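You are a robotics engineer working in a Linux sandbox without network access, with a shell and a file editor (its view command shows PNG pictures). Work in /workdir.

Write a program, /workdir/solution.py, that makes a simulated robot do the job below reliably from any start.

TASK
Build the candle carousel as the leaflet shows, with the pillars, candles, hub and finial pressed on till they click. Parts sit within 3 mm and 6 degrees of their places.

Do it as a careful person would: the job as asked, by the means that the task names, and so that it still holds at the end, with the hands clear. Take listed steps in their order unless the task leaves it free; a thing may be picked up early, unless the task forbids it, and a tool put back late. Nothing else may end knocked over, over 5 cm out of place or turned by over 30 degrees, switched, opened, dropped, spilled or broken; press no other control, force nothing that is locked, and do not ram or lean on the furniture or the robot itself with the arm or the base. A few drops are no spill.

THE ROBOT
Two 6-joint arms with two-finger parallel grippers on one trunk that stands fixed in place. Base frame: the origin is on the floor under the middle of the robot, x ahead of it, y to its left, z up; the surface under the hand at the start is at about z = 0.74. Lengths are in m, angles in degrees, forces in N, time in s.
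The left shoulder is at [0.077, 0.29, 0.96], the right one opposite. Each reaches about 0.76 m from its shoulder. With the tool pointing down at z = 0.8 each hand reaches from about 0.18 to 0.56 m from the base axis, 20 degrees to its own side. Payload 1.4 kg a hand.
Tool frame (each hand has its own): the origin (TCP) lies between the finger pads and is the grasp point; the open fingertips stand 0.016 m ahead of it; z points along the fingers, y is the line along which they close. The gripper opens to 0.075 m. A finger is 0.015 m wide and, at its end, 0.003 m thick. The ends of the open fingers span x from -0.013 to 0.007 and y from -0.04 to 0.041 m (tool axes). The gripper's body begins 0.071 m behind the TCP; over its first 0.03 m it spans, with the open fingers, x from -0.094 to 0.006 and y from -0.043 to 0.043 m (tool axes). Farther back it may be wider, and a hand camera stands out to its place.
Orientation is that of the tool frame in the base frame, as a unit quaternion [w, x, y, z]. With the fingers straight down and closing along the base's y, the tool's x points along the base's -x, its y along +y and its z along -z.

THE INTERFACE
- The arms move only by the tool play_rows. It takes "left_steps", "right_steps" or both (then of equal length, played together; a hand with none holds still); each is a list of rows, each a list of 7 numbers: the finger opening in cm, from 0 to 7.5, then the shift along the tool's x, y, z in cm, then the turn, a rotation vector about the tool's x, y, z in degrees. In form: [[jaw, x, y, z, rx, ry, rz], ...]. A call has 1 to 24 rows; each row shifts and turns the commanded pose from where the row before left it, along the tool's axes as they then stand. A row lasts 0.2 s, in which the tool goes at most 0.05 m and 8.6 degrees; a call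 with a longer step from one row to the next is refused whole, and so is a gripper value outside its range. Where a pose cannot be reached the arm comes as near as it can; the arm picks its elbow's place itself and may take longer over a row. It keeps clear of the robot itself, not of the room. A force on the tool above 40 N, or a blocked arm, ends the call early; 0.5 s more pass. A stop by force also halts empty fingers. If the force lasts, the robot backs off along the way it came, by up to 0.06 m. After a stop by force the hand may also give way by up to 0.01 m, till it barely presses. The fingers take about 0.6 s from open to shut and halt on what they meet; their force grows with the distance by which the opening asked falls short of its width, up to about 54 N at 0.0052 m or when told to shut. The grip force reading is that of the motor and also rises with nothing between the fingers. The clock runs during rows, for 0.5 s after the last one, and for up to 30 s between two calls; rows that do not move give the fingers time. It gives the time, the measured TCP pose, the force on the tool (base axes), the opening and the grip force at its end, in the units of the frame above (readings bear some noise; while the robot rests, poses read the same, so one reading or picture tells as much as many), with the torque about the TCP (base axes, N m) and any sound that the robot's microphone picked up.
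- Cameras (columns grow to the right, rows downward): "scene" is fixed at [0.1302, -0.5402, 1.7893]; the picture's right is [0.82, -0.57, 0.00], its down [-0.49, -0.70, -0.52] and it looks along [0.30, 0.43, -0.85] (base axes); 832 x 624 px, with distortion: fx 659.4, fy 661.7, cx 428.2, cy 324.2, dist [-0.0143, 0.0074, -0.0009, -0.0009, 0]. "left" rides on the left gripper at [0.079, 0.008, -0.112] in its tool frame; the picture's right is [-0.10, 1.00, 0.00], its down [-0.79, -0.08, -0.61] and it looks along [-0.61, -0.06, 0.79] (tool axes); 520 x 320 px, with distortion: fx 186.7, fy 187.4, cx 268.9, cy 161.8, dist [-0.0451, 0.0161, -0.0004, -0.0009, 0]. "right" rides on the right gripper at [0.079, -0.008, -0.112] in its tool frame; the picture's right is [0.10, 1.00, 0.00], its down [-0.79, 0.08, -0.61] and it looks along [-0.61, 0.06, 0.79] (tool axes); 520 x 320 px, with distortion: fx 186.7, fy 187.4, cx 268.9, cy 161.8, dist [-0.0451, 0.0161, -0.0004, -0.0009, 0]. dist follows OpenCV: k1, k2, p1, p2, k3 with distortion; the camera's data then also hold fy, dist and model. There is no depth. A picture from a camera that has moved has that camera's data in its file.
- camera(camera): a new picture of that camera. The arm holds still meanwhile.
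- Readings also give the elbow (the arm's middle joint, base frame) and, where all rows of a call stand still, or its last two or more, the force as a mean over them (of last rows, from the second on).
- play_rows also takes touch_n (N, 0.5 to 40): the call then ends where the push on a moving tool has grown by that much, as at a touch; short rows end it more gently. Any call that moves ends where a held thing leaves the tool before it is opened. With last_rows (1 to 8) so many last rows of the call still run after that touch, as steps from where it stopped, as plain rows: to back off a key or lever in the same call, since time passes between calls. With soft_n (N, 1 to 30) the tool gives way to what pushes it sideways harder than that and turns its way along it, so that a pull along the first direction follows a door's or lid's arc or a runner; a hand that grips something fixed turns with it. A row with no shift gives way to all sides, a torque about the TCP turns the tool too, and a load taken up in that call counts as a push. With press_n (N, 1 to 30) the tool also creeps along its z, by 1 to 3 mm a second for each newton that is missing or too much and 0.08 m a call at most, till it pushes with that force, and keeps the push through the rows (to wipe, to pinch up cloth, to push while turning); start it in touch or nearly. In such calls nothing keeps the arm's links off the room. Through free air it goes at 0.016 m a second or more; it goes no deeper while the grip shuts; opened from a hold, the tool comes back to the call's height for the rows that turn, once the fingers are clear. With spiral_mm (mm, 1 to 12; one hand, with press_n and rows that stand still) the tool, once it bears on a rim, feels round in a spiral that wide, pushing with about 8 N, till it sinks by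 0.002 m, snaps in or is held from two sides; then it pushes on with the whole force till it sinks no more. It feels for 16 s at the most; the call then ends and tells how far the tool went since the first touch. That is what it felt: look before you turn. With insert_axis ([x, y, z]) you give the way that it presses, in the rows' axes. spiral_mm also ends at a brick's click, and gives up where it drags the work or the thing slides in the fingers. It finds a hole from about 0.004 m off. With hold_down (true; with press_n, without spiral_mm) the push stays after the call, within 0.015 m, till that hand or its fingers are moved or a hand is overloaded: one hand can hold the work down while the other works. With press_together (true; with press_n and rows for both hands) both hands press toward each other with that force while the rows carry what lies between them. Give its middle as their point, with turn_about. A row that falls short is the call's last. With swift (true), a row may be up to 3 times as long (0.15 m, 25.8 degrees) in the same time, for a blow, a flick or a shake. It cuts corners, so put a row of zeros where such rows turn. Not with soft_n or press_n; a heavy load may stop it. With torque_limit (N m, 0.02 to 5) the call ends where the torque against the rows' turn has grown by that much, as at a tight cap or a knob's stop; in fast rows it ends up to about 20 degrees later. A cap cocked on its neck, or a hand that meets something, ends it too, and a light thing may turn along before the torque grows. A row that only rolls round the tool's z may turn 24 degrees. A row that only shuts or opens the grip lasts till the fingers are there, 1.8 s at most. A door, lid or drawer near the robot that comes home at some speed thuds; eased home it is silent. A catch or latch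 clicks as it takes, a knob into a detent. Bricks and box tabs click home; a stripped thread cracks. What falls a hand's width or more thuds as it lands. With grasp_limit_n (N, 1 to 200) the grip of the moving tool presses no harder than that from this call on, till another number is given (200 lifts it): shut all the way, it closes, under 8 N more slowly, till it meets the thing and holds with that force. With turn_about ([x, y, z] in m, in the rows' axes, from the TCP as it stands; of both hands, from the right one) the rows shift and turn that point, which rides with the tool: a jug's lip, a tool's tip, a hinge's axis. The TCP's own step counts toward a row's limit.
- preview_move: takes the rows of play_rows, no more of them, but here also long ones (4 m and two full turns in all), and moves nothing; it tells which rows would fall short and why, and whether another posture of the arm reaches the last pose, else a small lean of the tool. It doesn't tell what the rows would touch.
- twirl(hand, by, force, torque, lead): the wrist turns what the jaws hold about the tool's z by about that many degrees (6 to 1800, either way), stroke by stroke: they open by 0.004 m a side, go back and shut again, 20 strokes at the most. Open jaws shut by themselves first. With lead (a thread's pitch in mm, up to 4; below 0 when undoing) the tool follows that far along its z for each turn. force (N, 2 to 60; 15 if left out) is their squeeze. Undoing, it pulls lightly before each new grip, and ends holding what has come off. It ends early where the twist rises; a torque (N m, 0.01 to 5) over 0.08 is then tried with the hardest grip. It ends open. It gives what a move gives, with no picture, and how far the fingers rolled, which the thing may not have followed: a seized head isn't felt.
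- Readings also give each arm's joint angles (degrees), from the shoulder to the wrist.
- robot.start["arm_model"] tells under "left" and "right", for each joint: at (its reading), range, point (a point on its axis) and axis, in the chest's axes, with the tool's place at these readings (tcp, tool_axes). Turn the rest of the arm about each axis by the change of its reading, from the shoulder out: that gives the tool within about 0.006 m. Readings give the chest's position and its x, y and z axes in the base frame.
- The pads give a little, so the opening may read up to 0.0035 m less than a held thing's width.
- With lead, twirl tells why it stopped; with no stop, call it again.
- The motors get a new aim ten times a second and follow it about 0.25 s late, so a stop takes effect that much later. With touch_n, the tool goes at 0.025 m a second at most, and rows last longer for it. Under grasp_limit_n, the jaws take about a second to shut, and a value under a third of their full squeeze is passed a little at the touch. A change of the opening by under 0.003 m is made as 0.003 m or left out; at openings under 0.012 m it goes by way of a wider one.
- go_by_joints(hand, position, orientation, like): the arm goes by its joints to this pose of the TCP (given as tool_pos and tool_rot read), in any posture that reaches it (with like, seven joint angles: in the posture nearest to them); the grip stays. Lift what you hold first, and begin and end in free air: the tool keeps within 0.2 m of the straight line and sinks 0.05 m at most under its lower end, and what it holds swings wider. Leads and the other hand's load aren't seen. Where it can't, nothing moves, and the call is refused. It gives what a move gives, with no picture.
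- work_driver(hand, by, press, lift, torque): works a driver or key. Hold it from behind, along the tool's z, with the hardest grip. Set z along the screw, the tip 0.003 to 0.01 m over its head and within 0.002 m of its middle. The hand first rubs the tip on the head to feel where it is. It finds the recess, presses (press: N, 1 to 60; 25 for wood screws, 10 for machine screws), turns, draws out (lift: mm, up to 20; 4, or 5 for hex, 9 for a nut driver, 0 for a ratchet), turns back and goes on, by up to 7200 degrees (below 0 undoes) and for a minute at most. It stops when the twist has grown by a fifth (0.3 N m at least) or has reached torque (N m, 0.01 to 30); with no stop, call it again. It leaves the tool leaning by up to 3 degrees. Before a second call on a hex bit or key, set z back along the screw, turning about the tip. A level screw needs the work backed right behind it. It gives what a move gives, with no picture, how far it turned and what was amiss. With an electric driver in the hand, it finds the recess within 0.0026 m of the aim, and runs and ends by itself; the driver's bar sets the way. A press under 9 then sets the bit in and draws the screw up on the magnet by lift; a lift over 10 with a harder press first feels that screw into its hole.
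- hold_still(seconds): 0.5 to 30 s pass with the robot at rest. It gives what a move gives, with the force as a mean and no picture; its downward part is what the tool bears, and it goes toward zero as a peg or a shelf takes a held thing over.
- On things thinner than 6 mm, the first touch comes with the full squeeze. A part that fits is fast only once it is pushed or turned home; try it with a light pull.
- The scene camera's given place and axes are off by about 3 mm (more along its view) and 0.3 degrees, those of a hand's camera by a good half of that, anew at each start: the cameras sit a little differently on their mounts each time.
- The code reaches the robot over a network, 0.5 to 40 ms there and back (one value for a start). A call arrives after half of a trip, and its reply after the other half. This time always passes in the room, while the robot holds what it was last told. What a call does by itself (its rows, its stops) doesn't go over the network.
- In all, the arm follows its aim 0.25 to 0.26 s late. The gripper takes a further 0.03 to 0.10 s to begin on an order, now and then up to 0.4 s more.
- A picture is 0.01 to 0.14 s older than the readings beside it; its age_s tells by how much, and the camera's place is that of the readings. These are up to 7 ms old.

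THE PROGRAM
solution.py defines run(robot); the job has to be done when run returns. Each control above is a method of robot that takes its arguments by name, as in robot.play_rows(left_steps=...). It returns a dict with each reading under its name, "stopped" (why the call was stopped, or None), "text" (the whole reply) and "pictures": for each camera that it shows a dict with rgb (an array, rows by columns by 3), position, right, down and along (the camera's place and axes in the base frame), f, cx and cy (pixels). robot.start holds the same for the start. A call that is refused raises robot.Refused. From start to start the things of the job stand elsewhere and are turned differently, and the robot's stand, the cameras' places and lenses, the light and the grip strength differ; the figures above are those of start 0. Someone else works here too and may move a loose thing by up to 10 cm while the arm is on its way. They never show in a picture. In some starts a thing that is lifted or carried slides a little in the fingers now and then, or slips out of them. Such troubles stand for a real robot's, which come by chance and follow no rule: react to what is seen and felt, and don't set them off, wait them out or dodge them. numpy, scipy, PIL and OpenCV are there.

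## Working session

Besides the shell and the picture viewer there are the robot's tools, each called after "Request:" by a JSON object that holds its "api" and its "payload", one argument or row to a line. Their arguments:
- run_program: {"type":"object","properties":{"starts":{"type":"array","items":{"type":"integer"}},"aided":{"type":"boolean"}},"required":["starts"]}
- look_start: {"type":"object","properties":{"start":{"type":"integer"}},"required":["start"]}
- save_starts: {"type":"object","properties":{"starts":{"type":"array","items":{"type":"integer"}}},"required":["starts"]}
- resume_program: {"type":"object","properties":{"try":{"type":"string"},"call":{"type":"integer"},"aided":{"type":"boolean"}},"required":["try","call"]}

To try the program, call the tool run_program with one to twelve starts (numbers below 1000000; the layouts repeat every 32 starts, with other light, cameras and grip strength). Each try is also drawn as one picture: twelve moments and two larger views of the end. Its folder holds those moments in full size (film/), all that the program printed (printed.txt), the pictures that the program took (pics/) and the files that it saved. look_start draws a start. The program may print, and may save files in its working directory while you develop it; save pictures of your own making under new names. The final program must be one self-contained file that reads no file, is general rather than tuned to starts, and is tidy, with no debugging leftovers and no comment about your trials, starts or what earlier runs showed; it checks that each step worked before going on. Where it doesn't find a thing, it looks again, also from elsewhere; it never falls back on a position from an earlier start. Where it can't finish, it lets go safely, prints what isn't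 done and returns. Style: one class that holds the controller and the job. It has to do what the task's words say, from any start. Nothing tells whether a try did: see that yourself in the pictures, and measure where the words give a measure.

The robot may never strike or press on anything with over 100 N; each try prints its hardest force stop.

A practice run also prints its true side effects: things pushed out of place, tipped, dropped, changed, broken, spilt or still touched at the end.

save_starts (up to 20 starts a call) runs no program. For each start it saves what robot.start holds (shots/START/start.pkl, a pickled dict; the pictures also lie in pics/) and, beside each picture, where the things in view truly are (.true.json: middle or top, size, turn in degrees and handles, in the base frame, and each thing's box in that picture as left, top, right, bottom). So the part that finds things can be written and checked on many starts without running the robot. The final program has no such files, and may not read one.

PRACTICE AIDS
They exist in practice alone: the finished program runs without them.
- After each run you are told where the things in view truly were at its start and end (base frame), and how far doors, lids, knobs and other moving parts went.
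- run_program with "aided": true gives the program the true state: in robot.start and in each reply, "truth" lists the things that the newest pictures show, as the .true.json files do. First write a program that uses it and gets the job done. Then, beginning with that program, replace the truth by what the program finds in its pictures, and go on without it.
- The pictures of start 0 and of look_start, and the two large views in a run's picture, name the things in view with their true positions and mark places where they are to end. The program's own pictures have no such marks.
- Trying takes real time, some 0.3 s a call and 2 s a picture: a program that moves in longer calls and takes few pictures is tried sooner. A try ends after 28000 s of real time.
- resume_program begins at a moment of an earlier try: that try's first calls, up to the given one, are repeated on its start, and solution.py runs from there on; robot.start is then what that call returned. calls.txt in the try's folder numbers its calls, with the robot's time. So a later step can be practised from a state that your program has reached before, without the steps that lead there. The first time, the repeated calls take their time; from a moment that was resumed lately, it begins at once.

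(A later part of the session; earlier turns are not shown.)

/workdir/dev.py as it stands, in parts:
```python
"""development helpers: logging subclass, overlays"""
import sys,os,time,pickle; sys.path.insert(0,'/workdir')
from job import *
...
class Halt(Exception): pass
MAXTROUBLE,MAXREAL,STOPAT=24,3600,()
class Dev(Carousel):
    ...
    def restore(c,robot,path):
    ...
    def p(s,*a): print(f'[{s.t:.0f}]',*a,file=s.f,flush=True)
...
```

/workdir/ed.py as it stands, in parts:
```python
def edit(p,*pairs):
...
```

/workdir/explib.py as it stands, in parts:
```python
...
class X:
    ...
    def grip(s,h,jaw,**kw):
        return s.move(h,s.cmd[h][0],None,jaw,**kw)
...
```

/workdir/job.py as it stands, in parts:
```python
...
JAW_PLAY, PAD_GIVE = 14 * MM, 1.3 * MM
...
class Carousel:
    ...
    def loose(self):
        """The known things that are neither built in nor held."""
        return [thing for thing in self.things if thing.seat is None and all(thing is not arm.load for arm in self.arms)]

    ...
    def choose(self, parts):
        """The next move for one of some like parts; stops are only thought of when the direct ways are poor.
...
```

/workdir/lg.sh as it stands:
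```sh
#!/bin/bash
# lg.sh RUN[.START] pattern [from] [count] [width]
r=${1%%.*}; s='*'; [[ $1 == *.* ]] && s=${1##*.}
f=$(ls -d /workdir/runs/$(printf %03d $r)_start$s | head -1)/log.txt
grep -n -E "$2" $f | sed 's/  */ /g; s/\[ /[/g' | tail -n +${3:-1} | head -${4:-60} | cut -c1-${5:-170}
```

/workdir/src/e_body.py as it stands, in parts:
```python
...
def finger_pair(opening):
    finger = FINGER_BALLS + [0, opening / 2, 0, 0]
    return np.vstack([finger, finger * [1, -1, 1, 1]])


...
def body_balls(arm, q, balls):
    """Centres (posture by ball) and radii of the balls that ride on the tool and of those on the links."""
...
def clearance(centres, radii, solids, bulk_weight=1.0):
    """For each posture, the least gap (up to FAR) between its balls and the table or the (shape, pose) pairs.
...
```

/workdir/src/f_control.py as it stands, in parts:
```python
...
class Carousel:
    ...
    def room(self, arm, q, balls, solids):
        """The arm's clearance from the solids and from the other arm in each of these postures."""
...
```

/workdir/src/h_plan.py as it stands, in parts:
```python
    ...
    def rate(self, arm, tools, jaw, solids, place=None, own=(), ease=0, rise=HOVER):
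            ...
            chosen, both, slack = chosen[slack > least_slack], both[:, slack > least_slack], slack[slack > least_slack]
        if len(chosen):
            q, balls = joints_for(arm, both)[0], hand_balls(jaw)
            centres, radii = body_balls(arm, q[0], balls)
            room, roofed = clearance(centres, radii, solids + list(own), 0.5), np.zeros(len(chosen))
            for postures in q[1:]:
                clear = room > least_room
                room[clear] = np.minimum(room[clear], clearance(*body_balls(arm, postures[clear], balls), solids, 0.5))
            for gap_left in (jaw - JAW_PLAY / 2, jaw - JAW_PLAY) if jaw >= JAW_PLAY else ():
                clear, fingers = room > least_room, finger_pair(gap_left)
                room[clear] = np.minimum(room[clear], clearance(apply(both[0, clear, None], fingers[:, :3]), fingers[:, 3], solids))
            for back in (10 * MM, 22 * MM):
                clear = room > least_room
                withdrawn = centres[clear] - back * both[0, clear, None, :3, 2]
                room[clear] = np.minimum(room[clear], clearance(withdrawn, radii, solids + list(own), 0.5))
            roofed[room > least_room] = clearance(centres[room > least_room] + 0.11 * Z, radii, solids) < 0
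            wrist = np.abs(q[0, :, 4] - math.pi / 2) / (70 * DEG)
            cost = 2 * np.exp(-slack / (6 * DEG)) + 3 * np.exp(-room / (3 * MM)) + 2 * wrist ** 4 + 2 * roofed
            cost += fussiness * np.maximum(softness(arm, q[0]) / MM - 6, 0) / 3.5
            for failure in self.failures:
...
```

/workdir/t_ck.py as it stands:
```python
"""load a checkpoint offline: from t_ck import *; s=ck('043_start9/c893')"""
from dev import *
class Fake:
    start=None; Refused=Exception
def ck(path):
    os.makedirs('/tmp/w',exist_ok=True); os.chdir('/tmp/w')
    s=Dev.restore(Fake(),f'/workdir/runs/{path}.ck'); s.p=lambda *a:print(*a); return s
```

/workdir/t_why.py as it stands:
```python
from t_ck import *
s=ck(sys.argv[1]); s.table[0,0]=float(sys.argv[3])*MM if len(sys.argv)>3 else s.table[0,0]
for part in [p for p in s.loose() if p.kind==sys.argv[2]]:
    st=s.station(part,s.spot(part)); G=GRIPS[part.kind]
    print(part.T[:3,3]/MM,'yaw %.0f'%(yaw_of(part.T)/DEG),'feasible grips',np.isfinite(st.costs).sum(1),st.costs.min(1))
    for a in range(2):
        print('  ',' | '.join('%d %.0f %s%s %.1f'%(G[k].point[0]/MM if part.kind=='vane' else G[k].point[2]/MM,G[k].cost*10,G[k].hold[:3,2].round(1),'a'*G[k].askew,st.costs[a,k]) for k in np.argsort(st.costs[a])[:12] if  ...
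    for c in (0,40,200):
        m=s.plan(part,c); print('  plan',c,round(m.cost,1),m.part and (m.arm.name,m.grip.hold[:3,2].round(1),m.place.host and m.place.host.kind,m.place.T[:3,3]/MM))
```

```bash
cd /workdir; export OMP_NUM_THREADS=1; cat > /tmp/e.py <<'E'
import sys; sys.path.insert(0,'/workdir')
from ed import edit
edit('h_plan.py',
(('            for gap_left in','            for back in (10'),'''            for shutting in (jaw - JAW_PLAY / 2, jaw - JAW_PLAY) if jaw >= JAW_PLAY else ():
                clear = room > least_room
                room[clear] = np.minimum(room[clear], clearance(*body_balls(arm, q[0, clear], finger_pair(shutting)), solids, 0.5))
'''))
E
python3 /tmp/e.py; python3 build.py; cat > sol_dev.py <<'E'
import sys; sys.path.insert(0,'/workdir')
import os
os.environ['OMP_NUM_THREADS']=os.environ['OPENBLAS_NUM_THREADS']='1'
from dev import *
import traceback
RESUME={}
def run(robot):
    ck=RESUME.get(int(os.getcwd().split('start')[-1]))
    if ck: s=Dev.restore(robot,'/workdir/runs/'+ck); s.survey=lambda:None; s.patience=40
    else: s=Dev(robot)
    s.verbose=False; import job; job.print=lambda *a: None if a[0]=='Setback:' else print(*a)
    try: s.run()
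    except Halt as h: print('HALT',h)
    except Exception: s.p(traceback.format_exc()); print(traceback.format_exc()[-300:])
    print('real %.0fs robot %.0fs clicks %d'%(time.time()-s.t0,s.t,s.snaps-s.pops))
E
sed "s#RESUME={}#RESUME={19:'050_start19/c1016.ck',30:'050_start30/c821.ck'}#" sol_dev.py > solution.py; sed -i 's/MAXTROUBLE,MAXREAL,STOPAT=24,/MAXTROUBLE,MAXREAL,STOPAT=36,/' dev.py; grep -n -E "CHECKPOINT c(812|821|822)|REPRESS|RELEASED" runs/050_start30/log.txt | tail -22 | head -8 | cut -c1-150; python3 t_why.py 050_start25/c97 tree 2>&1 | tail -5; ls runs/050_start25/*.ck
```

```text
609:[1083]    RELEASED vane 0.81/81 [-1.6  0.1  0.1] tilt 0.6
628:[1129]    RELEASED vane 0.87/100 [0.1 5.7 3.5] tilt 1.8
666:[1207]    RELEASED vane 0.90/165 [ 0.7 -0.1  0.9] tilt 2.5
668:[1207] CHECKPOINT c812 call 812 real 1535 robot 757
671:[1207]    REPRESS pillar [512.4 -57.2 747.5] 10 5 2 -0.4
676:[1233] CHECKPOINT c821 call 821 real 1562 robot 776
679:[1233]    REPRESS pillar [620.3   9.3 747. ] 10 5 2 -0.4
682:[1233] CHECKPOINT c822 call 822 real 1570 robot 777
    s=Dev.restore(Fake(),f'/workdir/runs/{path}.ck'); s.p=lambda *a:print(*a); return s
  File "/workdir/dev.py", line 57, in restore
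    s=c.__new__(c); s.__dict__.update(_U(open(path,'rb')).load()); s.robot=Counted(robot); s.robot.calls=s.calls; s.troubles=0; s.__dict__.setdefault('setbacks',0)
                                         ~~~~^^^^^^^^^^^
FileNotFoundError: [Errno 2] No such file or directory: '/workdir/runs/050_start25/c97.ck'
runs/050_start25/c114.ck
runs/050_start25/c144.ck
runs/050_start25/c169.ck
runs/050_start25/c192.ck
runs/050_start25/c218.ck
runs/050_start25/c242.ck
runs/050_start25/c269.ck
runs/050_start25/c36.ck
runs/050_start25/c70.ck
```

```bash
cd /workdir; export OMP_NUM_THREADS=1; sed -i 's/c821.ck/c812.ck/' solution.py; cat > t_a.py <<'E'
from t_ck import *
s=ck('050_start25/c114'); t=time.time()
m=s.choose([p for p in s.loose() if p.kind=='tree']); print(m.cost,m.arm.name,m.part.T[:3,3]/MM,m.grip.hold[:3,2],time.time()-t)
E
python3 t_a.py
```

```text
1.6771266762158181 left [ 327.8 -267.   739.6] [ 0.6  0.  -0.8] 2.423966407775879
```

Request:
{"api": "resume_program", "payload": {
  "try": "050_start30",
  "call": 812,
  "aided": true
}}

```text
start 30: the program ran to its end; ended at 1461 s after 109 calls; force stops 0; side effects: none; picture: runs/051_start30/film.png
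truly, at the start (base frame, m): carousel base middle [0.55, -0.003, 0.756], turned -88.0 degrees; turntable middle [0.404, -0.506, 0.838], turned 38.0 degrees; fir tree middle [0.369, -0.144, 0.771], turned -71.0 degrees; fir tree middle [0.62, -0.203, 0.771], turned 158.0 degrees; fir tree middle [0.313, -0.269, 0.771], turned 166.0 degrees; three-armed yoke middle [0.664, -0.361, 0.752], turned 18.0 degrees; vane middle [0.462, 0.386, 0.752], turned -28.0 degrees; vane middle [0.44, 0.29, 0.767], turned 0.0 degrees; vane middle [0.44, 0.215, 0.767], turned 0.0 degrees; vane middle [0.76, 0.288, 0.747], turned -13.0 degrees; vane middle [0.59, 0.29, 0.767], turned 0.0 degrees; vane middle [0.613, 0.19, 0.747], turned -69.0 degrees; pillar middle [0.516, -0.186, 0.825], turned -92.0 degrees; candle middle [0.461, -0.185, 0.783], turned -92.0 degrees; pillar middle [0.515, -0.238, 0.825], turned -92.0 degrees; candle middle [0.46, -0.237, 0.783], turned -92.0 degrees
truly, at the end (base frame, m): carousel base middle [0.55, -0.003, 0.756], turned -89.0 degrees; turntable middle [0.55, -0.003, 0.844], turned -50.0 degrees; fir tree middle [0.582, -0.015, 0.802], turned 155.0 degrees; fir tree middle [0.524, -0.025, 0.801], turned 128.0 degrees; fir tree middle [0.544, 0.03, 0.801], turned 135.0 degrees; three-armed yoke middle [0.541, 0.012, 0.901], turned 32.0 degrees; vane middle [0.484, 0.022, 0.962], turned 159.0 degrees; vane middle [0.616, -0.028, 0.962], turned -21.0 degrees; vane middle [0.561, -0.073, 0.962], turned -81.0 degrees; vane middle [0.539, 0.067, 0.962], turned 99.0 degrees; vane middle [0.605, 0.042, 0.962], turned 39.0 degrees; vane middle [0.495, -0.048, 0.962], turned -141.0 degrees; pillar middle [0.623, -0.001, 0.823], turned -124.0 degrees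; candle middle [0.601, -0.087, 0.797], turned -40.0 degrees; pillar middle [0.512, 0.059, 0.823], turned -110.0 degrees; candle middle [0.597, 0.083, 0.797], turned -105.0 degrees
All parts are built in.
real 202s robot 1462s clicks 8
```

```bash
cd /workdir; ./lg.sh 51 'THROUGH|heard|push|POKE|MOVE|TROUBLE|down|home|RELEASED' 0 60 220; cp runs/051_start30/film.png /tmp/f.png
```

```text
6:[1207] THROUGH 1.4 0 ('right', array([0.8, 0.5, -0.3]), array([0.3, 0.2, 0.9]))
8:[1225] push 15.0 [1.9 -0.9 3.4] 0
9:[1231] push 20.0 [2.2 1.4 5.1] 0
16:[1232] THROUGH 5.1 -45 ('right', array([0.3, 1. , -0.1]), array([0. , 0.1, 1. ]))
17:[1232] POKE vane -45 cost 0.4
26:[1255] THROUGH 1.3 0 ('left', array([0.8, -0.5, -0.3]), array([-0.3, 0.2, -0.9]))
28:[1276] play l 20 {'firm': True} at [502.6 68.5 912.6] w 0.0 heard: snap
29:[1276] push 15.0 [0.8 -1.8 4.9] 1
35:[1278] THROUGH 3.9 0 ('left', array([0.3, -0.9, -0. ]), array([0., 0., -1.]))
37:[1292] play l 20 {'firm': True} at [613.1 23.6 905.2] w 0.0 heard: snap
38:[1292] push 15.0 [0.5 0.3 4.5] 1
43:[1294] MOVE finial right cost 11.6 from [378.9 -24.2 748.7] to table [324.8 -79. 747.8] grip [0. 0. 20.] [-0.9 0. 0.3] [0. 1. 0.]
60:[1372] RELEASED finial 0.29/39 [-5.3 0.9 0.8] tilt 1.0
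67:[1372] MOVE finial right cost 11.4 from [634.2 -306.5 748.6] to table [347.8 128.8 747.8] grip [0. 0. 20.] [-0.9 0. -0.5] [0. 1. 0.]
81:[1401] RELEASED finial 0.79/45 [-0.2 0.1 0.7] tilt 2.2
86:[1401] MOVE finial left cost 4.3 from [347.6 128. 748. ] to hub [548.2 6. 959.9] grip [0. 0. 20.] [0.8 0. -0.6] [0. 1. 0.]
101:[1437] down 8 0.6,0.6,1.3/0.0 -0.4,0.4,-1.2/0.0 -0.2,0.8,-4.6/0.0 1.1,0.7,-9.2/0.0
102:[1437] home [1.1 0.8 2.3] [0.4 0.2 0. ] soft 8.3
103:[1441] play l 19 {'firm': True} at [542.2 15. 988. ] w 17.5 heard: snap
104:[1441] push 14.0 [-0.7 -2.1 -1. ] 1
106:[1444] RELEASED finial 0.78/32 [0. -0. 2.] tilt 0.1
```

```bash
cd /workdir; cp sol_dev.py solution.py; rm -rf src_v41 src_v43; cp -r src src_v52; df -h /workdir | tail -1
```

```text
/dev/vda        252G   15G   67G  19% /
```

Request:
{"api": "run_program", "payload": {
  "starts": [66,67,68,69,70,71,73,75,76,77,78,79],
  "aided": true
}}

```text
start 66: the program ran to its end; ended at 1523 s after 1195 calls; force stops 0; side effects: none; picture: runs/052_start66/film.png
truly, at the start (base frame, m): carousel base middle [0.484, 0.085, 0.756], turned -93.0 degrees; turntable middle [0.371, -0.399, 0.83], turned 169.0 degrees; fir tree middle [0.481, -0.083, 0.771], turned -109.0 degrees; fir tree middle [0.296, -0.286, 0.771], turned 3.0 degrees; fir tree middle [0.267, -0.195, 0.771], turned 130.0 degrees; three-armed yoke middle [0.623, -0.345, 0.752], turned -58.0 degrees; vane middle [0.365, 0.554, 0.747], turned -16.0 degrees; vane middle [0.371, 0.385, 0.767], turned -3.0 degrees; vane middle [0.367, 0.31, 0.767], turned -3.0 degrees; vane middle [0.596, 0.541, 0.747], turned 73.0 degrees; vane middle [0.606, 0.287, 0.747], turned -153.0 degrees; vane middle [0.59, 0.387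, 0.747], turned -134.0 degrees; pillar middle [0.423, -0.078, 0.825], turned -90.0 degrees; candle middle [0.368, -0.078, 0.783], turned -90.0 degrees; pillar middle [0.423, -0.13, 0.825], turned -90.0 degrees; candle middle [0.368, -0.13, 0.783], turned -90.0 degrees
truly, at the end (base frame, m): carousel base middle [0.485, 0.084, 0.756], turned -92.0 degrees; turntable middle [0.485, 0.084, 0.844], turned -43.0 degrees; fir tree middle [0.462, 0.059, 0.801], turned 177.0 degrees; fir tree middle [0.518, 0.076, 0.801], turned 51.0 degrees; fir tree middle [0.475, 0.117, 0.802], turned 154.0 degrees; three-armed yoke middle [0.504, 0.083, 0.901], turned -92.0 degrees; vane middle [0.553, 0.104, 0.962], turned 17.0 degrees; vane middle [0.469, 0.015, 0.961], turned -103.0 degrees; vane middle [0.537, 0.035, 0.961], turned -43.0 degrees; vane middle [0.502, 0.153, 0.962], turned 77.0 degrees; vane middle [0.417, 0.064, 0.962], turned -163.0 degrees; vane middle [0.434, 0.133, 0.962], turned 137.0 degrees; pillar middle [0.558, 0.081, 0.823], turned -122.0 degrees; candle middle [0.531, -0.003, 0.797], turned -67.0 degrees; pillar middle [0.451, 0.149, 0.823], turned -78.0 degrees; candle middle [0.537, 0.167, 0.797], turned -98.0 degrees
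All parts are built in.
real 1992s robot 1523s clicks 8

start 67: the program ran to its end; ended at 1999 s after 1404 calls; force stops 0; side effects: none; picture: runs/052_start67/film.png
truly, at the start (base frame, m): carousel base middle [0.561, 0.004, 0.756], turned -88.0 degrees; turntable middle [0.413, -0.47, 0.83], turned 81.0 degrees; fir tree middle [0.56, -0.161, 0.771], turned 166.0 degrees; fir tree middle [0.619, -0.203, 0.771], turned -131.0 degrees; fir tree middle [0.311, -0.231, 0.771], turned -164.0 degrees; three-armed yoke middle [0.668, -0.379, 0.752], turned -84.0 degrees; vane middle [0.446, 0.421, 0.751], turned 84.0 degrees; vane middle [0.345, 0.231, 0.747], turned 107.0 degrees; vane middle [0.44, 0.215, 0.767], turned 0.0 degrees; vane middle [0.59, 0.365, 0.767], turned 0.0 degrees; vane middle [0.712, 0.232, 0.747], turned 56.0 degrees; vane middle [0.718, 0.464, 0.747], turned 130.0 degrees; pillar middle [0.468, -0.183, 0.825], turned -100.0 degrees; candle middle [0.414, -0.174, 0.783], turned -100.0 degrees; pillar middle [0.46, -0.235, 0.825], turned -100.0 degrees; candle middle [0.406, -0.225, 0.783], turned -100.0 degrees
truly, at the end (base frame, m): carousel base middle [0.561, 0.004, 0.756], turned -88.0 degrees; turntable middle [0.561, 0.003, 0.844], turned 133.0 degrees; fir tree middle [0.568, -0.03, 0.801], turned 149.0 degrees; fir tree middle [0.586, 0.027, 0.802], turned 164.0 degrees; fir tree middle [0.528, 0.013, 0.801], turned -109.0 degrees; three-armed yoke middle [0.579, 0.005, 0.901], turned -88.0 degrees; vane middle [0.558, -0.067, 0.962], turned -92.0 degrees; vane middle [0.564, 0.074, 0.962], turned 88.0 degrees; vane middle [0.498, -0.029, 0.962], turned -152.0 degrees; vane middle [0.623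, 0.036, 0.962], turned 28.0 degrees; vane middle [0.501, 0.041, 0.962], turned 148.0 degrees; vane middle [0.62, -0.035, 0.962], turned -32.0 degrees; pillar middle [0.634, 0.006, 0.823], turned -27.0 degrees; candle middle [0.613, -0.079, 0.797], turned -37.0 degrees; pillar middle [0.527, -0.061, 0.823], turned -32.0 degrees; candle middle [0.607, 0.09, 0.797], turned -107.0 degrees
All parts are built in.
real 2397s robot 1999s clicks 8

start 68: the program ran to its end; ended at 1637 s after 1086 calls; force stops 0; side effects: none; picture: runs/052_start68/film.png
truly, at the start (base frame, m): carousel base middle [0.505, 0.009, 0.756], turned -95.0 degrees; turntable middle [0.433, -0.53, 0.83], turned -122.0 degrees; fir tree middle [0.638, -0.242, 0.771], turned 84.0 degrees; fir tree middle [0.355, -0.104, 0.752], turned 1.0 degrees; fir tree middle [0.319, -0.215, 0.771], turned 107.0 degrees; three-armed yoke middle [0.651, -0.385, 0.752], turned -78.0 degrees; vane middle [0.342, 0.392, 0.755], turned -64.0 degrees; vane middle [0.44, 0.29, 0.767], turned 0.0 degrees; vane middle [0.44, 0.215, 0.767], turned 0.0 degrees; vane middle [0.431, 0.429, 0.751], turned 80.0 degrees; vane middle [0.755, 0.37, 0.747], turned 43.0 degrees; vane middle [0.681, 0.059, 0.747], turned -83.0 degrees; pillar middle [0.473, -0.178, 0.825], turned -90.0 degrees; candle middle [0.418, -0.178, 0.783], turned -90.0 degrees; pillar middle [0.473, -0.23, 0.825], turned -90.0 degrees; candle middle [0.418, -0.23, 0.783], turned -90.0 degrees
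truly, at the end (base frame, m): carousel base middle [0.505, 0.008, 0.756], turned -96.0 degrees; turntable middle [0.505, 0.009, 0.844], turned -21.0 degrees; fir tree middle [0.493, -0.023, 0.802], turned 73.0 degrees; fir tree middle [0.539, 0.014, 0.801], turned 84.0 degrees; fir tree middle [0.483, 0.035, 0.801], turned 100.0 degrees; three-armed yoke middle [0.498, 0.026, 0.901], turned 24.0 degrees; vane middle [0.516, -0.061, 0.962], turned -81.0 degrees; vane middle [0.494, 0.078, 0.962], turned 99.0 degrees; vane middle [0.56, 0.053, 0.962], turned 39.0 degrees; vane middle [0.45, -0.036, 0.962], turned -141.0 degrees; vane middle [0.571, -0.016, 0.962], turned -21.0 degrees; vane middle [0.439, 0.034, 0.962], turned 159.0 degrees; pillar middle [0.475, 0.075, 0.823], turned -102.0 degrees; candle middle [0.408, 0.018, 0.797], turned -95.0 degrees; pillar middle [0.463, -0.051, 0.823], turned -55.0 degrees; candle middle [0.563, 0.088, 0.797], turned -145.0 degrees
All parts are built in.
real 2055s robot 1637s clicks 8

start 69: the program ran to its end; ended at 1401 s after 953 calls; force stops 0; side effects: none; picture: runs/052_start69/film.png
truly, at the start (base frame, m): carousel base middle [0.455, -0.012, 0.756], turned -86.0 degrees; turntable middle [0.364, -0.455, 0.83], turned -136.0 degrees; fir tree middle [0.227, 0.08, 0.771], turned 156.0 degrees; fir tree middle [0.432, -0.332, 0.771], turned 83.0 degrees; fir tree middle [0.448, -0.412, 0.771], turned -9.0 degrees; three-armed yoke middle [0.575, -0.266, 0.752], turned 85.0 degrees; vane middle [0.35, 0.402, 0.751], turned 79.0 degrees; vane middle [0.248, 0.428, 0.754], turned -80.0 degrees; vane middle [0.34, 0.215, 0.767], turned 0.0 degrees; vane middle [0.593, 0.361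, 0.747], turned -86.0 degrees; vane middle [0.49, 0.29, 0.767], turned 0.0 degrees; vane middle [0.54, 0.182, 0.747], turned 4.0 degrees; pillar middle [0.352, -0.186, 0.825], turned -91.0 degrees; candle middle [0.297, -0.185, 0.783], turned -91.0 degrees; pillar middle [0.351, -0.238, 0.825], turned -91.0 degrees; candle middle [0.296, -0.237, 0.783], turned -91.0 degrees
truly, at the end (base frame, m): carousel base middle [0.455, -0.012, 0.756], turned -87.0 degrees; turntable middle [0.455, -0.012, 0.844], turned 7.0 degrees; fir tree middle [0.482, 0.009, 0.801], turned -75.0 degrees; fir tree middle [0.459, -0.046, 0.801], turned -118.0 degrees; fir tree middle [0.424, 0.001, 0.802], turned -66.0 degrees; three-armed yoke middle [0.447, -0.028, 0.901], turned 153.0 degrees; vane middle [0.416, -0.071, 0.962], turned -123.0 degrees; vane middle [0.423, 0.051, 0.962], turned 117.0 degrees; vane middle [0.526, -0.016, 0.961], turned -3.0 degrees; vane middle [0.384, -0.008, 0.962], turned 177.0 degrees; vane middle [0.487, -0.075, 0.962], turned -63.0 degrees; vane middle [0.494, 0.047, 0.962], turned 57.0 degrees; pillar middle [0.528, -0.008, 0.823], turned -113.0 degrees; candle middle [0.508, -0.094, 0.797], turned -168.0 degrees; pillar middle [0.415, 0.049, 0.823], turned -74.0 degrees; candle middle [0.357, -0.017, 0.797], turned 97.0 degrees
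All parts are built in.
real 1947s robot 1401s clicks 8

start 70: the program ran to its end; ended at 1173 s after 875 calls; force stops 0; side effects: none; picture: runs/052_start70/film.png
truly, at the start (base frame, m): carousel base middle [0.409, 0.116, 0.756], turned -88.0 degrees; turntable middle [0.249, -0.38, 0.83], turned -160.0 degrees; fir tree middle [0.424, -0.086, 0.771], turned 174.0 degrees; fir tree middle [0.52, -0.143, 0.771], turned -56.0 degrees; fir tree middle [0.212, -0.134, 0.771], turned -46.0 degrees; three-armed yoke middle [0.515, -0.316, 0.752], turned 64.0 degrees; vane middle [0.34, 0.465, 0.767], turned 0.0 degrees; vane middle [0.222, 0.13, 0.747], turned -95.0 degrees; vane middle [0.363, 0.384, 0.755], turned 38.0 degrees; vane middle [0.49, 0.465, 0.767], turned 0.0 degrees; vane middle [0.401, 0.579, 0.747], turned 156.0 degrees; vane middle [0.565, 0.282, 0.747], turned -6.0 degrees; pillar middle [0.373, -0.078, 0.825], turned -90.0 degrees; candle middle [0.318, -0.078, 0.783], turned -90.0 degrees; pillar middle [0.373, -0.13, 0.825], turned -90.0 degrees; candle middle [0.318, -0.13, 0.783], turned -90.0 degrees
truly, at the end (base frame, m): carousel base middle [0.409, 0.116, 0.756], turned -88.0 degrees; turntable middle [0.409, 0.116, 0.844], turned -4.0 degrees; fir tree middle [0.381, 0.135, 0.802], turned 70.0 degrees; fir tree middle [0.407, 0.082, 0.802], turned -28.0 degrees; fir tree middle [0.44, 0.131, 0.801], turned -1.0 degrees; three-armed yoke middle [0.401, 0.1, 0.901], turned 152.0 degrees; vane middle [0.349, 0.079, 0.962], turned -149.0 degrees; vane middle [0.47, 0.153, 0.962], turned 31.0 degrees; vane middle [0.408, 0.187, 0.962], turned 91.0 degrees; vane middle [0.471, 0.082, 0.962], turned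 -29.0 degrees; vane middle [0.347, 0.15, 0.962], turned 151.0 degrees; vane middle [0.411, 0.045, 0.962], turned -89.0 degrees; pillar middle [0.376, 0.051, 0.823], turned -73.0 degrees; candle middle [0.455, 0.203, 0.797], turned -39.0 degrees; pillar middle [0.37, 0.178, 0.823], turned -83.0 degrees; candle middle [0.311, 0.112, 0.797], turned -88.0 degrees
All parts are built in.
real 1625s robot 1173s clicks 8

start 71: the program ran to its end; ended at 1196 s after 810 calls; force stops 0; side effects: none; picture: runs/052_start71/film.png
truly, at the start (base frame, m): carousel base middle [0.492, 0.049, 0.756], turned -88.0 degrees; turntable middle [0.387, -0.48, 0.83], turned -69.0 degrees; fir tree middle [0.26, -0.092, 0.771], turned -124.0 degrees; fir tree middle [0.302, -0.183, 0.771], turned 175.0 degrees; fir tree middle [0.277, -0.342, 0.771], turned 134.0 degrees; three-armed yoke middle [0.61, -0.287, 0.752], turned 87.0 degrees; vane middle [0.35, 0.507, 0.747], turned -75.0 degrees; vane middle [0.294, 0.265, 0.754], turned -58.0 degrees; vane middle [0.297, 0.443, 0.747], turned 102.0 degrees; vane middle [0.56, 0.501, 0.747], turned 81.0 degrees; vane middle [0.54, 0.34, 0.767], turned 0.0 degrees; vane middle [0.631, 0.239, 0.747], turned 26.0 degrees; pillar middle [0.447, -0.128, 0.825], turned -84.0 degrees; candle middle [0.392, -0.133, 0.783], turned -84.0 degrees; pillar middle [0.452, -0.179, 0.825], turned -84.0 degrees; candle middle [0.397, -0.185, 0.783], turned -84.0 degrees
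truly, at the end (base frame, m): carousel base middle [0.492, 0.049, 0.756], turned -88.0 degrees; turntable middle [0.492, 0.049, 0.844], turned 119.0 degrees; fir tree middle [0.491, 0.015, 0.801], turned 39.0 degrees; fir tree middle [0.463, 0.067, 0.802], turned -117.0 degrees; fir tree middle [0.522, 0.065, 0.801], turned -143.0 degrees; three-armed yoke middle [0.483, 0.032, 0.901], turned 152.0 degrees; vane middle [0.43, 0.014, 0.962], turned -151.0 degrees; vane middle [0.491, -0.022, 0.962], turned -91.0 degrees; vane middle [0.431, 0.085, 0.962], turned 149.0 degrees; vane middle [0.493, 0.119, 0.962], turned 89.0 degrees; vane middle [0.554, 0.083, 0.962], turned 29.0 degrees; vane middle [0.553, 0.013, 0.962], turned -31.0 degrees; pillar middle [0.565, 0.051, 0.823], turned -111.0 degrees; candle middle [0.538, 0.135, 0.797], turned -101.0 degrees; pillar middle [0.458, -0.016, 0.823], turned -37.0 degrees; candle middle [0.394, 0.045, 0.797], turned -73.0 degrees
All parts are built in.
real 1721s robot 1196s clicks 8

start 73: the program ran to its end; ended at 1164 s after 733 calls; force stops 0; side effects: none; picture: runs/052_start73/film.png
truly, at the start (base frame, m): carousel base middle [0.514, 0.035, 0.756], turned -95.0 degrees; turntable middle [0.413, -0.467, 0.838], turned -63.0 degrees; fir tree middle [0.568, -0.164, 0.771], turned 24.0 degrees; fir tree middle [0.304, -0.32, 0.751], turned 176.0 degrees; fir tree middle [0.614, -0.175, 0.771], turned -170.0 degrees; three-armed yoke middle [0.629, -0.374, 0.752], turned -6.0 degrees; vane middle [0.451, 0.411, 0.767], turned -3.0 degrees; vane middle [0.448, 0.336, 0.767], turned -3.0 degrees; vane middle [0.355, 0.273, 0.747], turned 110.0 degrees; vane middle [0.648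, 0.465, 0.747], turned 17.0 degrees; vane middle [0.484, 0.543, 0.747], turned -63.0 degrees; vane middle [0.655, 0.249, 0.747], turned -157.0 degrees; pillar middle [0.457, -0.153, 0.825], turned -98.0 degrees; candle middle [0.403, -0.146, 0.783], turned -98.0 degrees; pillar middle [0.45, -0.205, 0.825], turned -98.0 degrees; candle middle [0.396, -0.198, 0.783], turned -98.0 degrees
truly, at the end (base frame, m): carousel base middle [0.513, 0.035, 0.756], turned -95.0 degrees; turntable middle [0.513, 0.035, 0.844], turned 158.0 degrees; fir tree middle [0.479, 0.03, 0.801], turned -50.0 degrees; fir tree middle [0.526, 0.067, 0.802], turned 16.0 degrees; three-armed yoke middle [0.505, 0.051, 0.901], turned 25.0 degrees; vane middle [0.584, 0.031, 0.962], turned -3.0 degrees; vane middle [0.552, 0.094, 0.962], turned 57.0 degrees; vane middle [0.475, -0.025, 0.962], turned -123.0 degrees; vane middle [0.801, 0.489, 0.747], turned -172.0 degrees; vane middle [0.442, 0.038, 0.962], turned 177.0 degrees; vane middle [0.577, 0.298, 0.75], turned -99.0 degrees; pillar middle [0.586, 0.028, 0.823], turned -23.0 degrees; candle middle [0.554, -0.054, 0.797], turned -73.0 degrees; pillar middle [0.483, 0.101, 0.823], turned -104.0 degrees; candle middle [0.57, 0.115, 0.797], turned -118.0 degrees; pillar middle [0.471, -0.025, 0.823], turned -63.0 degrees
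Not done: 2 x vane not built in, 1 x finial not built in
real 1799s robot 1164s clicks 7

start 75: the program ran to its end; ended at 1228 s after 871 calls; force stops 0; side effects: none; picture: runs/052_start75/film.png
truly, at the start (base frame, m): carousel base middle [0.452, -0.009, 0.756], turned -92.0 degrees; turntable middle [0.304, -0.522, 0.83], turned -47.0 degrees; fir tree middle [0.518, -0.167, 0.771], turned 15.0 degrees; fir tree middle [0.266, -0.02, 0.771], turned -155.0 degrees; fir tree middle [0.429, -0.208, 0.771], turned -52.0 degrees; three-armed yoke middle [0.51, -0.384, 0.752], turned 82.0 degrees; vane middle [0.286, 0.483, 0.747], turned -152.0 degrees; vane middle [0.201, 0.336, 0.744], turned 54.0 degrees; vane middle [0.36, 0.222, 0.761], turned 171.0 degrees; vane middle [0.623, 0.313, 0.747], turned -146.0 degrees; vane middle [0.472, 0.366, 0.754], turned 100.0 degrees; vane middle [0.569, 0.171, 0.747], turned 6.0 degrees; pillar middle [0.347, -0.184, 0.825], turned -88.0 degrees; candle middle [0.292, -0.186, 0.783], turned -88.0 degrees; pillar middle [0.348, -0.236, 0.825], turned -88.0 degrees; candle middle [0.293, -0.238, 0.783], turned -88.0 degrees
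truly, at the end (base frame, m): carousel base middle [0.453, -0.009, 0.756], turned -92.0 degrees; turntable middle [0.453, -0.008, 0.844], turned -47.0 degrees; fir tree middle [0.428, -0.031, 0.802], turned 98.0 degrees; fir tree middle [0.485, -0.019, 0.802], turned 179.0 degrees; fir tree middle [0.446, 0.025, 0.801], turned 96.0 degrees; three-armed yoke middle [0.443, -0.024, 0.901], turned 148.0 degrees; vane middle [0.496, 0.048, 0.962], turned 53.0 degrees; vane middle [0.523, -0.017, 0.962], turned -7.0 degrees; vane middle [0.41, -0.065, 0.962], turned -127.0 degrees; vane middle [0.383, 0.001, 0.962], turned 173.0 degrees; vane middle [0.48, -0.074, 0.962], turned -67.0 degrees; vane middle [0.426, 0.057, 0.962], turned 113.0 degrees; pillar middle [0.526, -0.012, 0.823], turned -106.0 degrees; candle middle [0.506, 0.074, 0.797], turned -80.0 degrees; pillar middle [0.419, 0.056, 0.823], turned -76.0 degrees; candle middle [0.355, -0.004, 0.797], turned -40.0 degrees
All parts are built in.
real 1803s robot 1228s clicks 8

start 76: the program ran to its end; ended at 1220 s after 856 calls; force stops 0; side effects: none; picture: runs/052_start76/film.png
truly, at the start (base frame, m): carousel base middle [0.501, 0.042, 0.756], turned -98.0 degrees; turntable middle [0.324, -0.5, 0.83], turned 158.0 degrees; fir tree middle [0.456, -0.403, 0.771], turned 175.0 degrees; fir tree middle [0.446, -0.282, 0.771], turned -88.0 degrees; fir tree middle [0.536, -0.138, 0.771], turned -22.0 degrees; three-armed yoke middle [0.693, -0.325, 0.752], turned 139.0 degrees; vane middle [0.273, 0.394, 0.747], turned -81.0 degrees; vane middle [0.54, 0.251, 0.747], turned -86.0 degrees; vane middle [0.406, 0.309, 0.755], turned 93.0 degrees; vane middle [0.413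, 0.5, 0.747], turned 166.0 degrees; vane middle [0.645, 0.487, 0.747], turned -142.0 degrees; vane middle [0.633, 0.339, 0.747], turned -58.0 degrees; pillar middle [0.395, -0.157, 0.825], turned -91.0 degrees; candle middle [0.34, -0.156, 0.783], turned -91.0 degrees; pillar middle [0.394, -0.209, 0.825], turned -91.0 degrees; candle middle [0.339, -0.208, 0.783], turned -91.0 degrees
truly, at the end (base frame, m): carousel base middle [0.501, 0.043, 0.756], turned -98.0 degrees; turntable middle [0.5, 0.042, 0.844], turned 95.0 degrees; fir tree middle [0.481, 0.07, 0.801], turned 66.0 degrees; fir tree middle [0.486, 0.012, 0.802], turned -115.0 degrees; fir tree middle [0.534, 0.046, 0.802], turned -160.0 degrees; three-armed yoke middle [0.489, 0.028, 0.901], turned 142.0 degrees; vane middle [0.43, 0.055, 0.962], turned 170.0 degrees; vane middle [0.57, 0.03, 0.962], turned -10.0 degrees; vane middle [0.524, -0.024, 0.962], turned -70.0 degrees; vane middle [0.455, -0.012, 0.962], turned -130.0 degrees; vane middle [0.476, 0.109, 0.961], turned 110.0 degrees; vane middle [0.546, 0.097, 0.962], turned 50.0 degrees; pillar middle [0.573, 0.032, 0.823], turned -113.0 degrees; candle middle [0.561, 0.12, 0.797], turned -98.0 degrees; pillar middle [0.473, 0.11, 0.823], turned -74.0 degrees; candle middle [0.404, 0.056, 0.797], turned -83.0 degrees
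All parts are built in.
real 1725s robot 1220s clicks 8

start 77: the program ran to its end; ended at 1138 s after 787 calls; force stops 0; side effects: none; picture: runs/052_start77/film.png
truly, at the start (base frame, m): carousel base middle [0.425, 0.042, 0.756], turned -90.0 degrees; turntable middle [0.331, -0.455, 0.83], turned -10.0 degrees; fir tree middle [0.441, -0.329, 0.771], turned -126.0 degrees; fir tree middle [0.444, -0.218, 0.771], turned 25.0 degrees; fir tree middle [0.24, 0.073, 0.771], turned 130.0 degrees; three-armed yoke middle [0.574, -0.23, 0.752], turned 96.0 degrees; vane middle [0.393, 0.505, 0.747], turned 10.0 degrees; vane middle [0.34, 0.34, 0.767], turned 0.0 degrees; vane middle [0.227, 0.329, 0.747], turned 77.0 degrees; vane middle [0.581, 0.507, 0.747], turned 110.0 degrees; vane middle [0.58, 0.318, 0.747], turned 0.0 degrees; vane middle [0.549, 0.224, 0.747], turned -3.0 degrees; pillar middle [0.35, -0.124, 0.825], turned -84.0 degrees; candle middle [0.296, -0.129, 0.783], turned -84.0 degrees; pillar middle [0.356, -0.176, 0.825], turned -84.0 degrees; candle middle [0.301, -0.181, 0.783], turned -84.0 degrees
truly, at the end (base frame, m): carousel base middle [0.424, 0.042, 0.756], turned -90.0 degrees; turntable middle [0.424, 0.042, 0.844], turned 145.0 degrees; fir tree middle [0.438, 0.012, 0.802], turned -162.0 degrees; fir tree middle [0.444, 0.07, 0.801], turned -51.0 degrees; fir tree middle [0.39, 0.046, 0.801], turned -127.0 degrees; three-armed yoke middle [0.415, 0.027, 0.901], turned 150.0 degrees; vane middle [0.473, -0.008, 0.962], turned -46.0 degrees; vane middle [0.405, -0.025, 0.962], turned -106.0 degrees; vane middle [0.375, 0.094, 0.961], turned 134.0 degrees; vane middle [0.355, 0.026,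 0.962], turned -166.0 degrees; vane middle [0.493, 0.06, 0.962], turned 14.0 degrees; vane middle [0.444, 0.111, 0.962], turned 74.0 degrees; pillar middle [0.497, 0.042, 0.823], turned -110.0 degrees; candle middle [0.473, 0.127, 0.797], turned -85.0 degrees; pillar middle [0.388, 0.106, 0.823], turned -64.0 degrees; candle middle [0.326, 0.042, 0.797], turned -73.0 degrees
All parts are built in.
real 1639s robot 1138s clicks 8

start 78: the program ran to its end; ended at 1158 s after 836 calls; force stops 0; side effects: none; picture: runs/052_start78/film.png
truly, at the start (base frame, m): carousel base middle [0.44, 0.01, 0.756], turned -97.0 degrees; turntable middle [0.263, -0.421, 0.83], turned -94.0 degrees; fir tree middle [0.58, -0.206, 0.771], turned 12.0 degrees; fir tree middle [0.521, -0.218, 0.771], turned -1.0 degrees; fir tree middle [0.448, -0.452, 0.771], turned -40.0 degrees; three-armed yoke middle [0.624, -0.359, 0.752], turned -126.0 degrees; vane middle [0.387, 0.406, 0.751], turned 97.0 degrees; vane middle [0.376, 0.244, 0.762], turned 93.0 degrees; vane middle [0.569, 0.472, 0.747], turned 44.0 degrees; vane middle [0.716, 0.387, 0.747], turned 156.0 degrees; vane middle [0.556, 0.279, 0.767], turned -1.0 degrees; vane middle [0.555, 0.204, 0.767], turned -1.0 degrees; pillar middle [0.457, -0.195, 0.825], turned -107.0 degrees; candle middle [0.404, -0.179, 0.783], turned -107.0 degrees; pillar middle [0.442, -0.245, 0.825], turned -107.0 degrees; candle middle [0.389, -0.229, 0.783], turned -107.0 degrees
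truly, at the end (base frame, m): carousel base middle [0.44, 0.01, 0.756], turned -97.0 degrees; turntable middle [0.439, 0.011, 0.844], turned -26.0 degrees; fir tree middle [0.421, 0.039, 0.801], turned -116.0 degrees; fir tree middle [0.425, -0.02, 0.802], turned 12.0 degrees; fir tree middle [0.474, 0.013, 0.801], turned 2.0 degrees; three-armed yoke middle [0.458, 0.009, 0.901], turned -97.0 degrees; vane middle [0.372, 0.031, 0.962], turned 164.0 degrees; vane middle [0.491, 0.06, 0.962], turned 44.0 degrees; vane middle [0.388, -0.038, 0.962], turned -136.0 degrees; vane middle [0.423, 0.08, 0.962], turned 104.0 degrees; vane middle [0.508, -0.009, 0.962], turned -16.0 degrees; vane middle [0.457, -0.058, 0.962], turned -76.0 degrees; pillar middle [0.512, 0.002, 0.823], turned -19.0 degrees; candle middle [0.499, 0.089, 0.797], turned -120.0 degrees; pillar middle [0.396, -0.048, 0.823], turned -53.0 degrees; candle middle [0.478, -0.08, 0.797], turned -38.0 degrees
All parts are built in.
real 1760s robot 1158s clicks 8

start 79: the program ran to its end; ended at 1308 s after 947 calls; force stops 0; side effects: none; picture: runs/052_start79/film.png
truly, at the start (base frame, m): carousel base middle [0.461, -0.043, 0.756], turned 91.0 degrees; turntable middle [0.293, -0.572, 0.83], turned -85.0 degrees; fir tree middle [0.484, -0.192, 0.771], turned -116.0 degrees; fir tree middle [0.459, -0.262, 0.771], turned 64.0 degrees; fir tree middle [0.383, -0.348, 0.771], turned 161.0 degrees; three-armed yoke middle [0.509, -0.44, 0.752], turned -83.0 degrees; vane middle [0.374, 0.307, 0.752], turned -111.0 degrees; vane middle [0.347, 0.449, 0.747], turned 154.0 degrees; vane middle [0.264, 0.041, 0.747], turned 136.0 degrees; vane middle [0.611,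 0.355, 0.747], turned -109.0 degrees; vane middle [0.49, 0.24, 0.767], turned 0.0 degrees; vane middle [0.628, 0.138, 0.747], turned 17.0 degrees; pillar middle [0.402, -0.206, 0.825], turned -90.0 degrees; candle middle [0.347, -0.206, 0.783], turned -90.0 degrees; pillar middle [0.402, -0.258, 0.825], turned -90.0 degrees; candle middle [0.347, -0.258, 0.783], turned -90.0 degrees
truly, at the end (base frame, m): carousel base middle [0.461, -0.043, 0.756], turned 91.0 degrees; turntable middle [0.461, -0.043, 0.844], turned 43.0 degrees; fir tree middle [0.428, -0.05, 0.802], turned 168.0 degrees; fir tree middle [0.484, -0.067, 0.801], turned -12.0 degrees; fir tree middle [0.471, -0.01, 0.801], turned -122.0 degrees; three-armed yoke middle [0.471, -0.027, 0.901], turned -29.0 degrees; vane middle [0.394, -0.065, 0.962], turned -162.0 degrees; vane middle [0.446, -0.112, 0.962], turned -102.0 degrees; vane middle [0.408, 0.005, 0.962], turned 138.0 degrees; vane middle [0.476, 0.027, 0.962], turned 78.0 degrees; vane middle [0.528, -0.02, 0.962], turned 18.0 degrees; vane middle [0.514, -0.09, 0.962], turned -42.0 degrees; pillar middle [0.498, -0.105, 0.823], turned -61.0 degrees; candle middle [0.413, -0.128, 0.797], turned -166.0 degrees; pillar middle [0.388, -0.043, 0.823], turned -100.0 degrees; candle middle [0.559, -0.042, 0.797], turned -75.0 degrees
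All parts are built in.
real 1873s robot 1308s clicks 8
```

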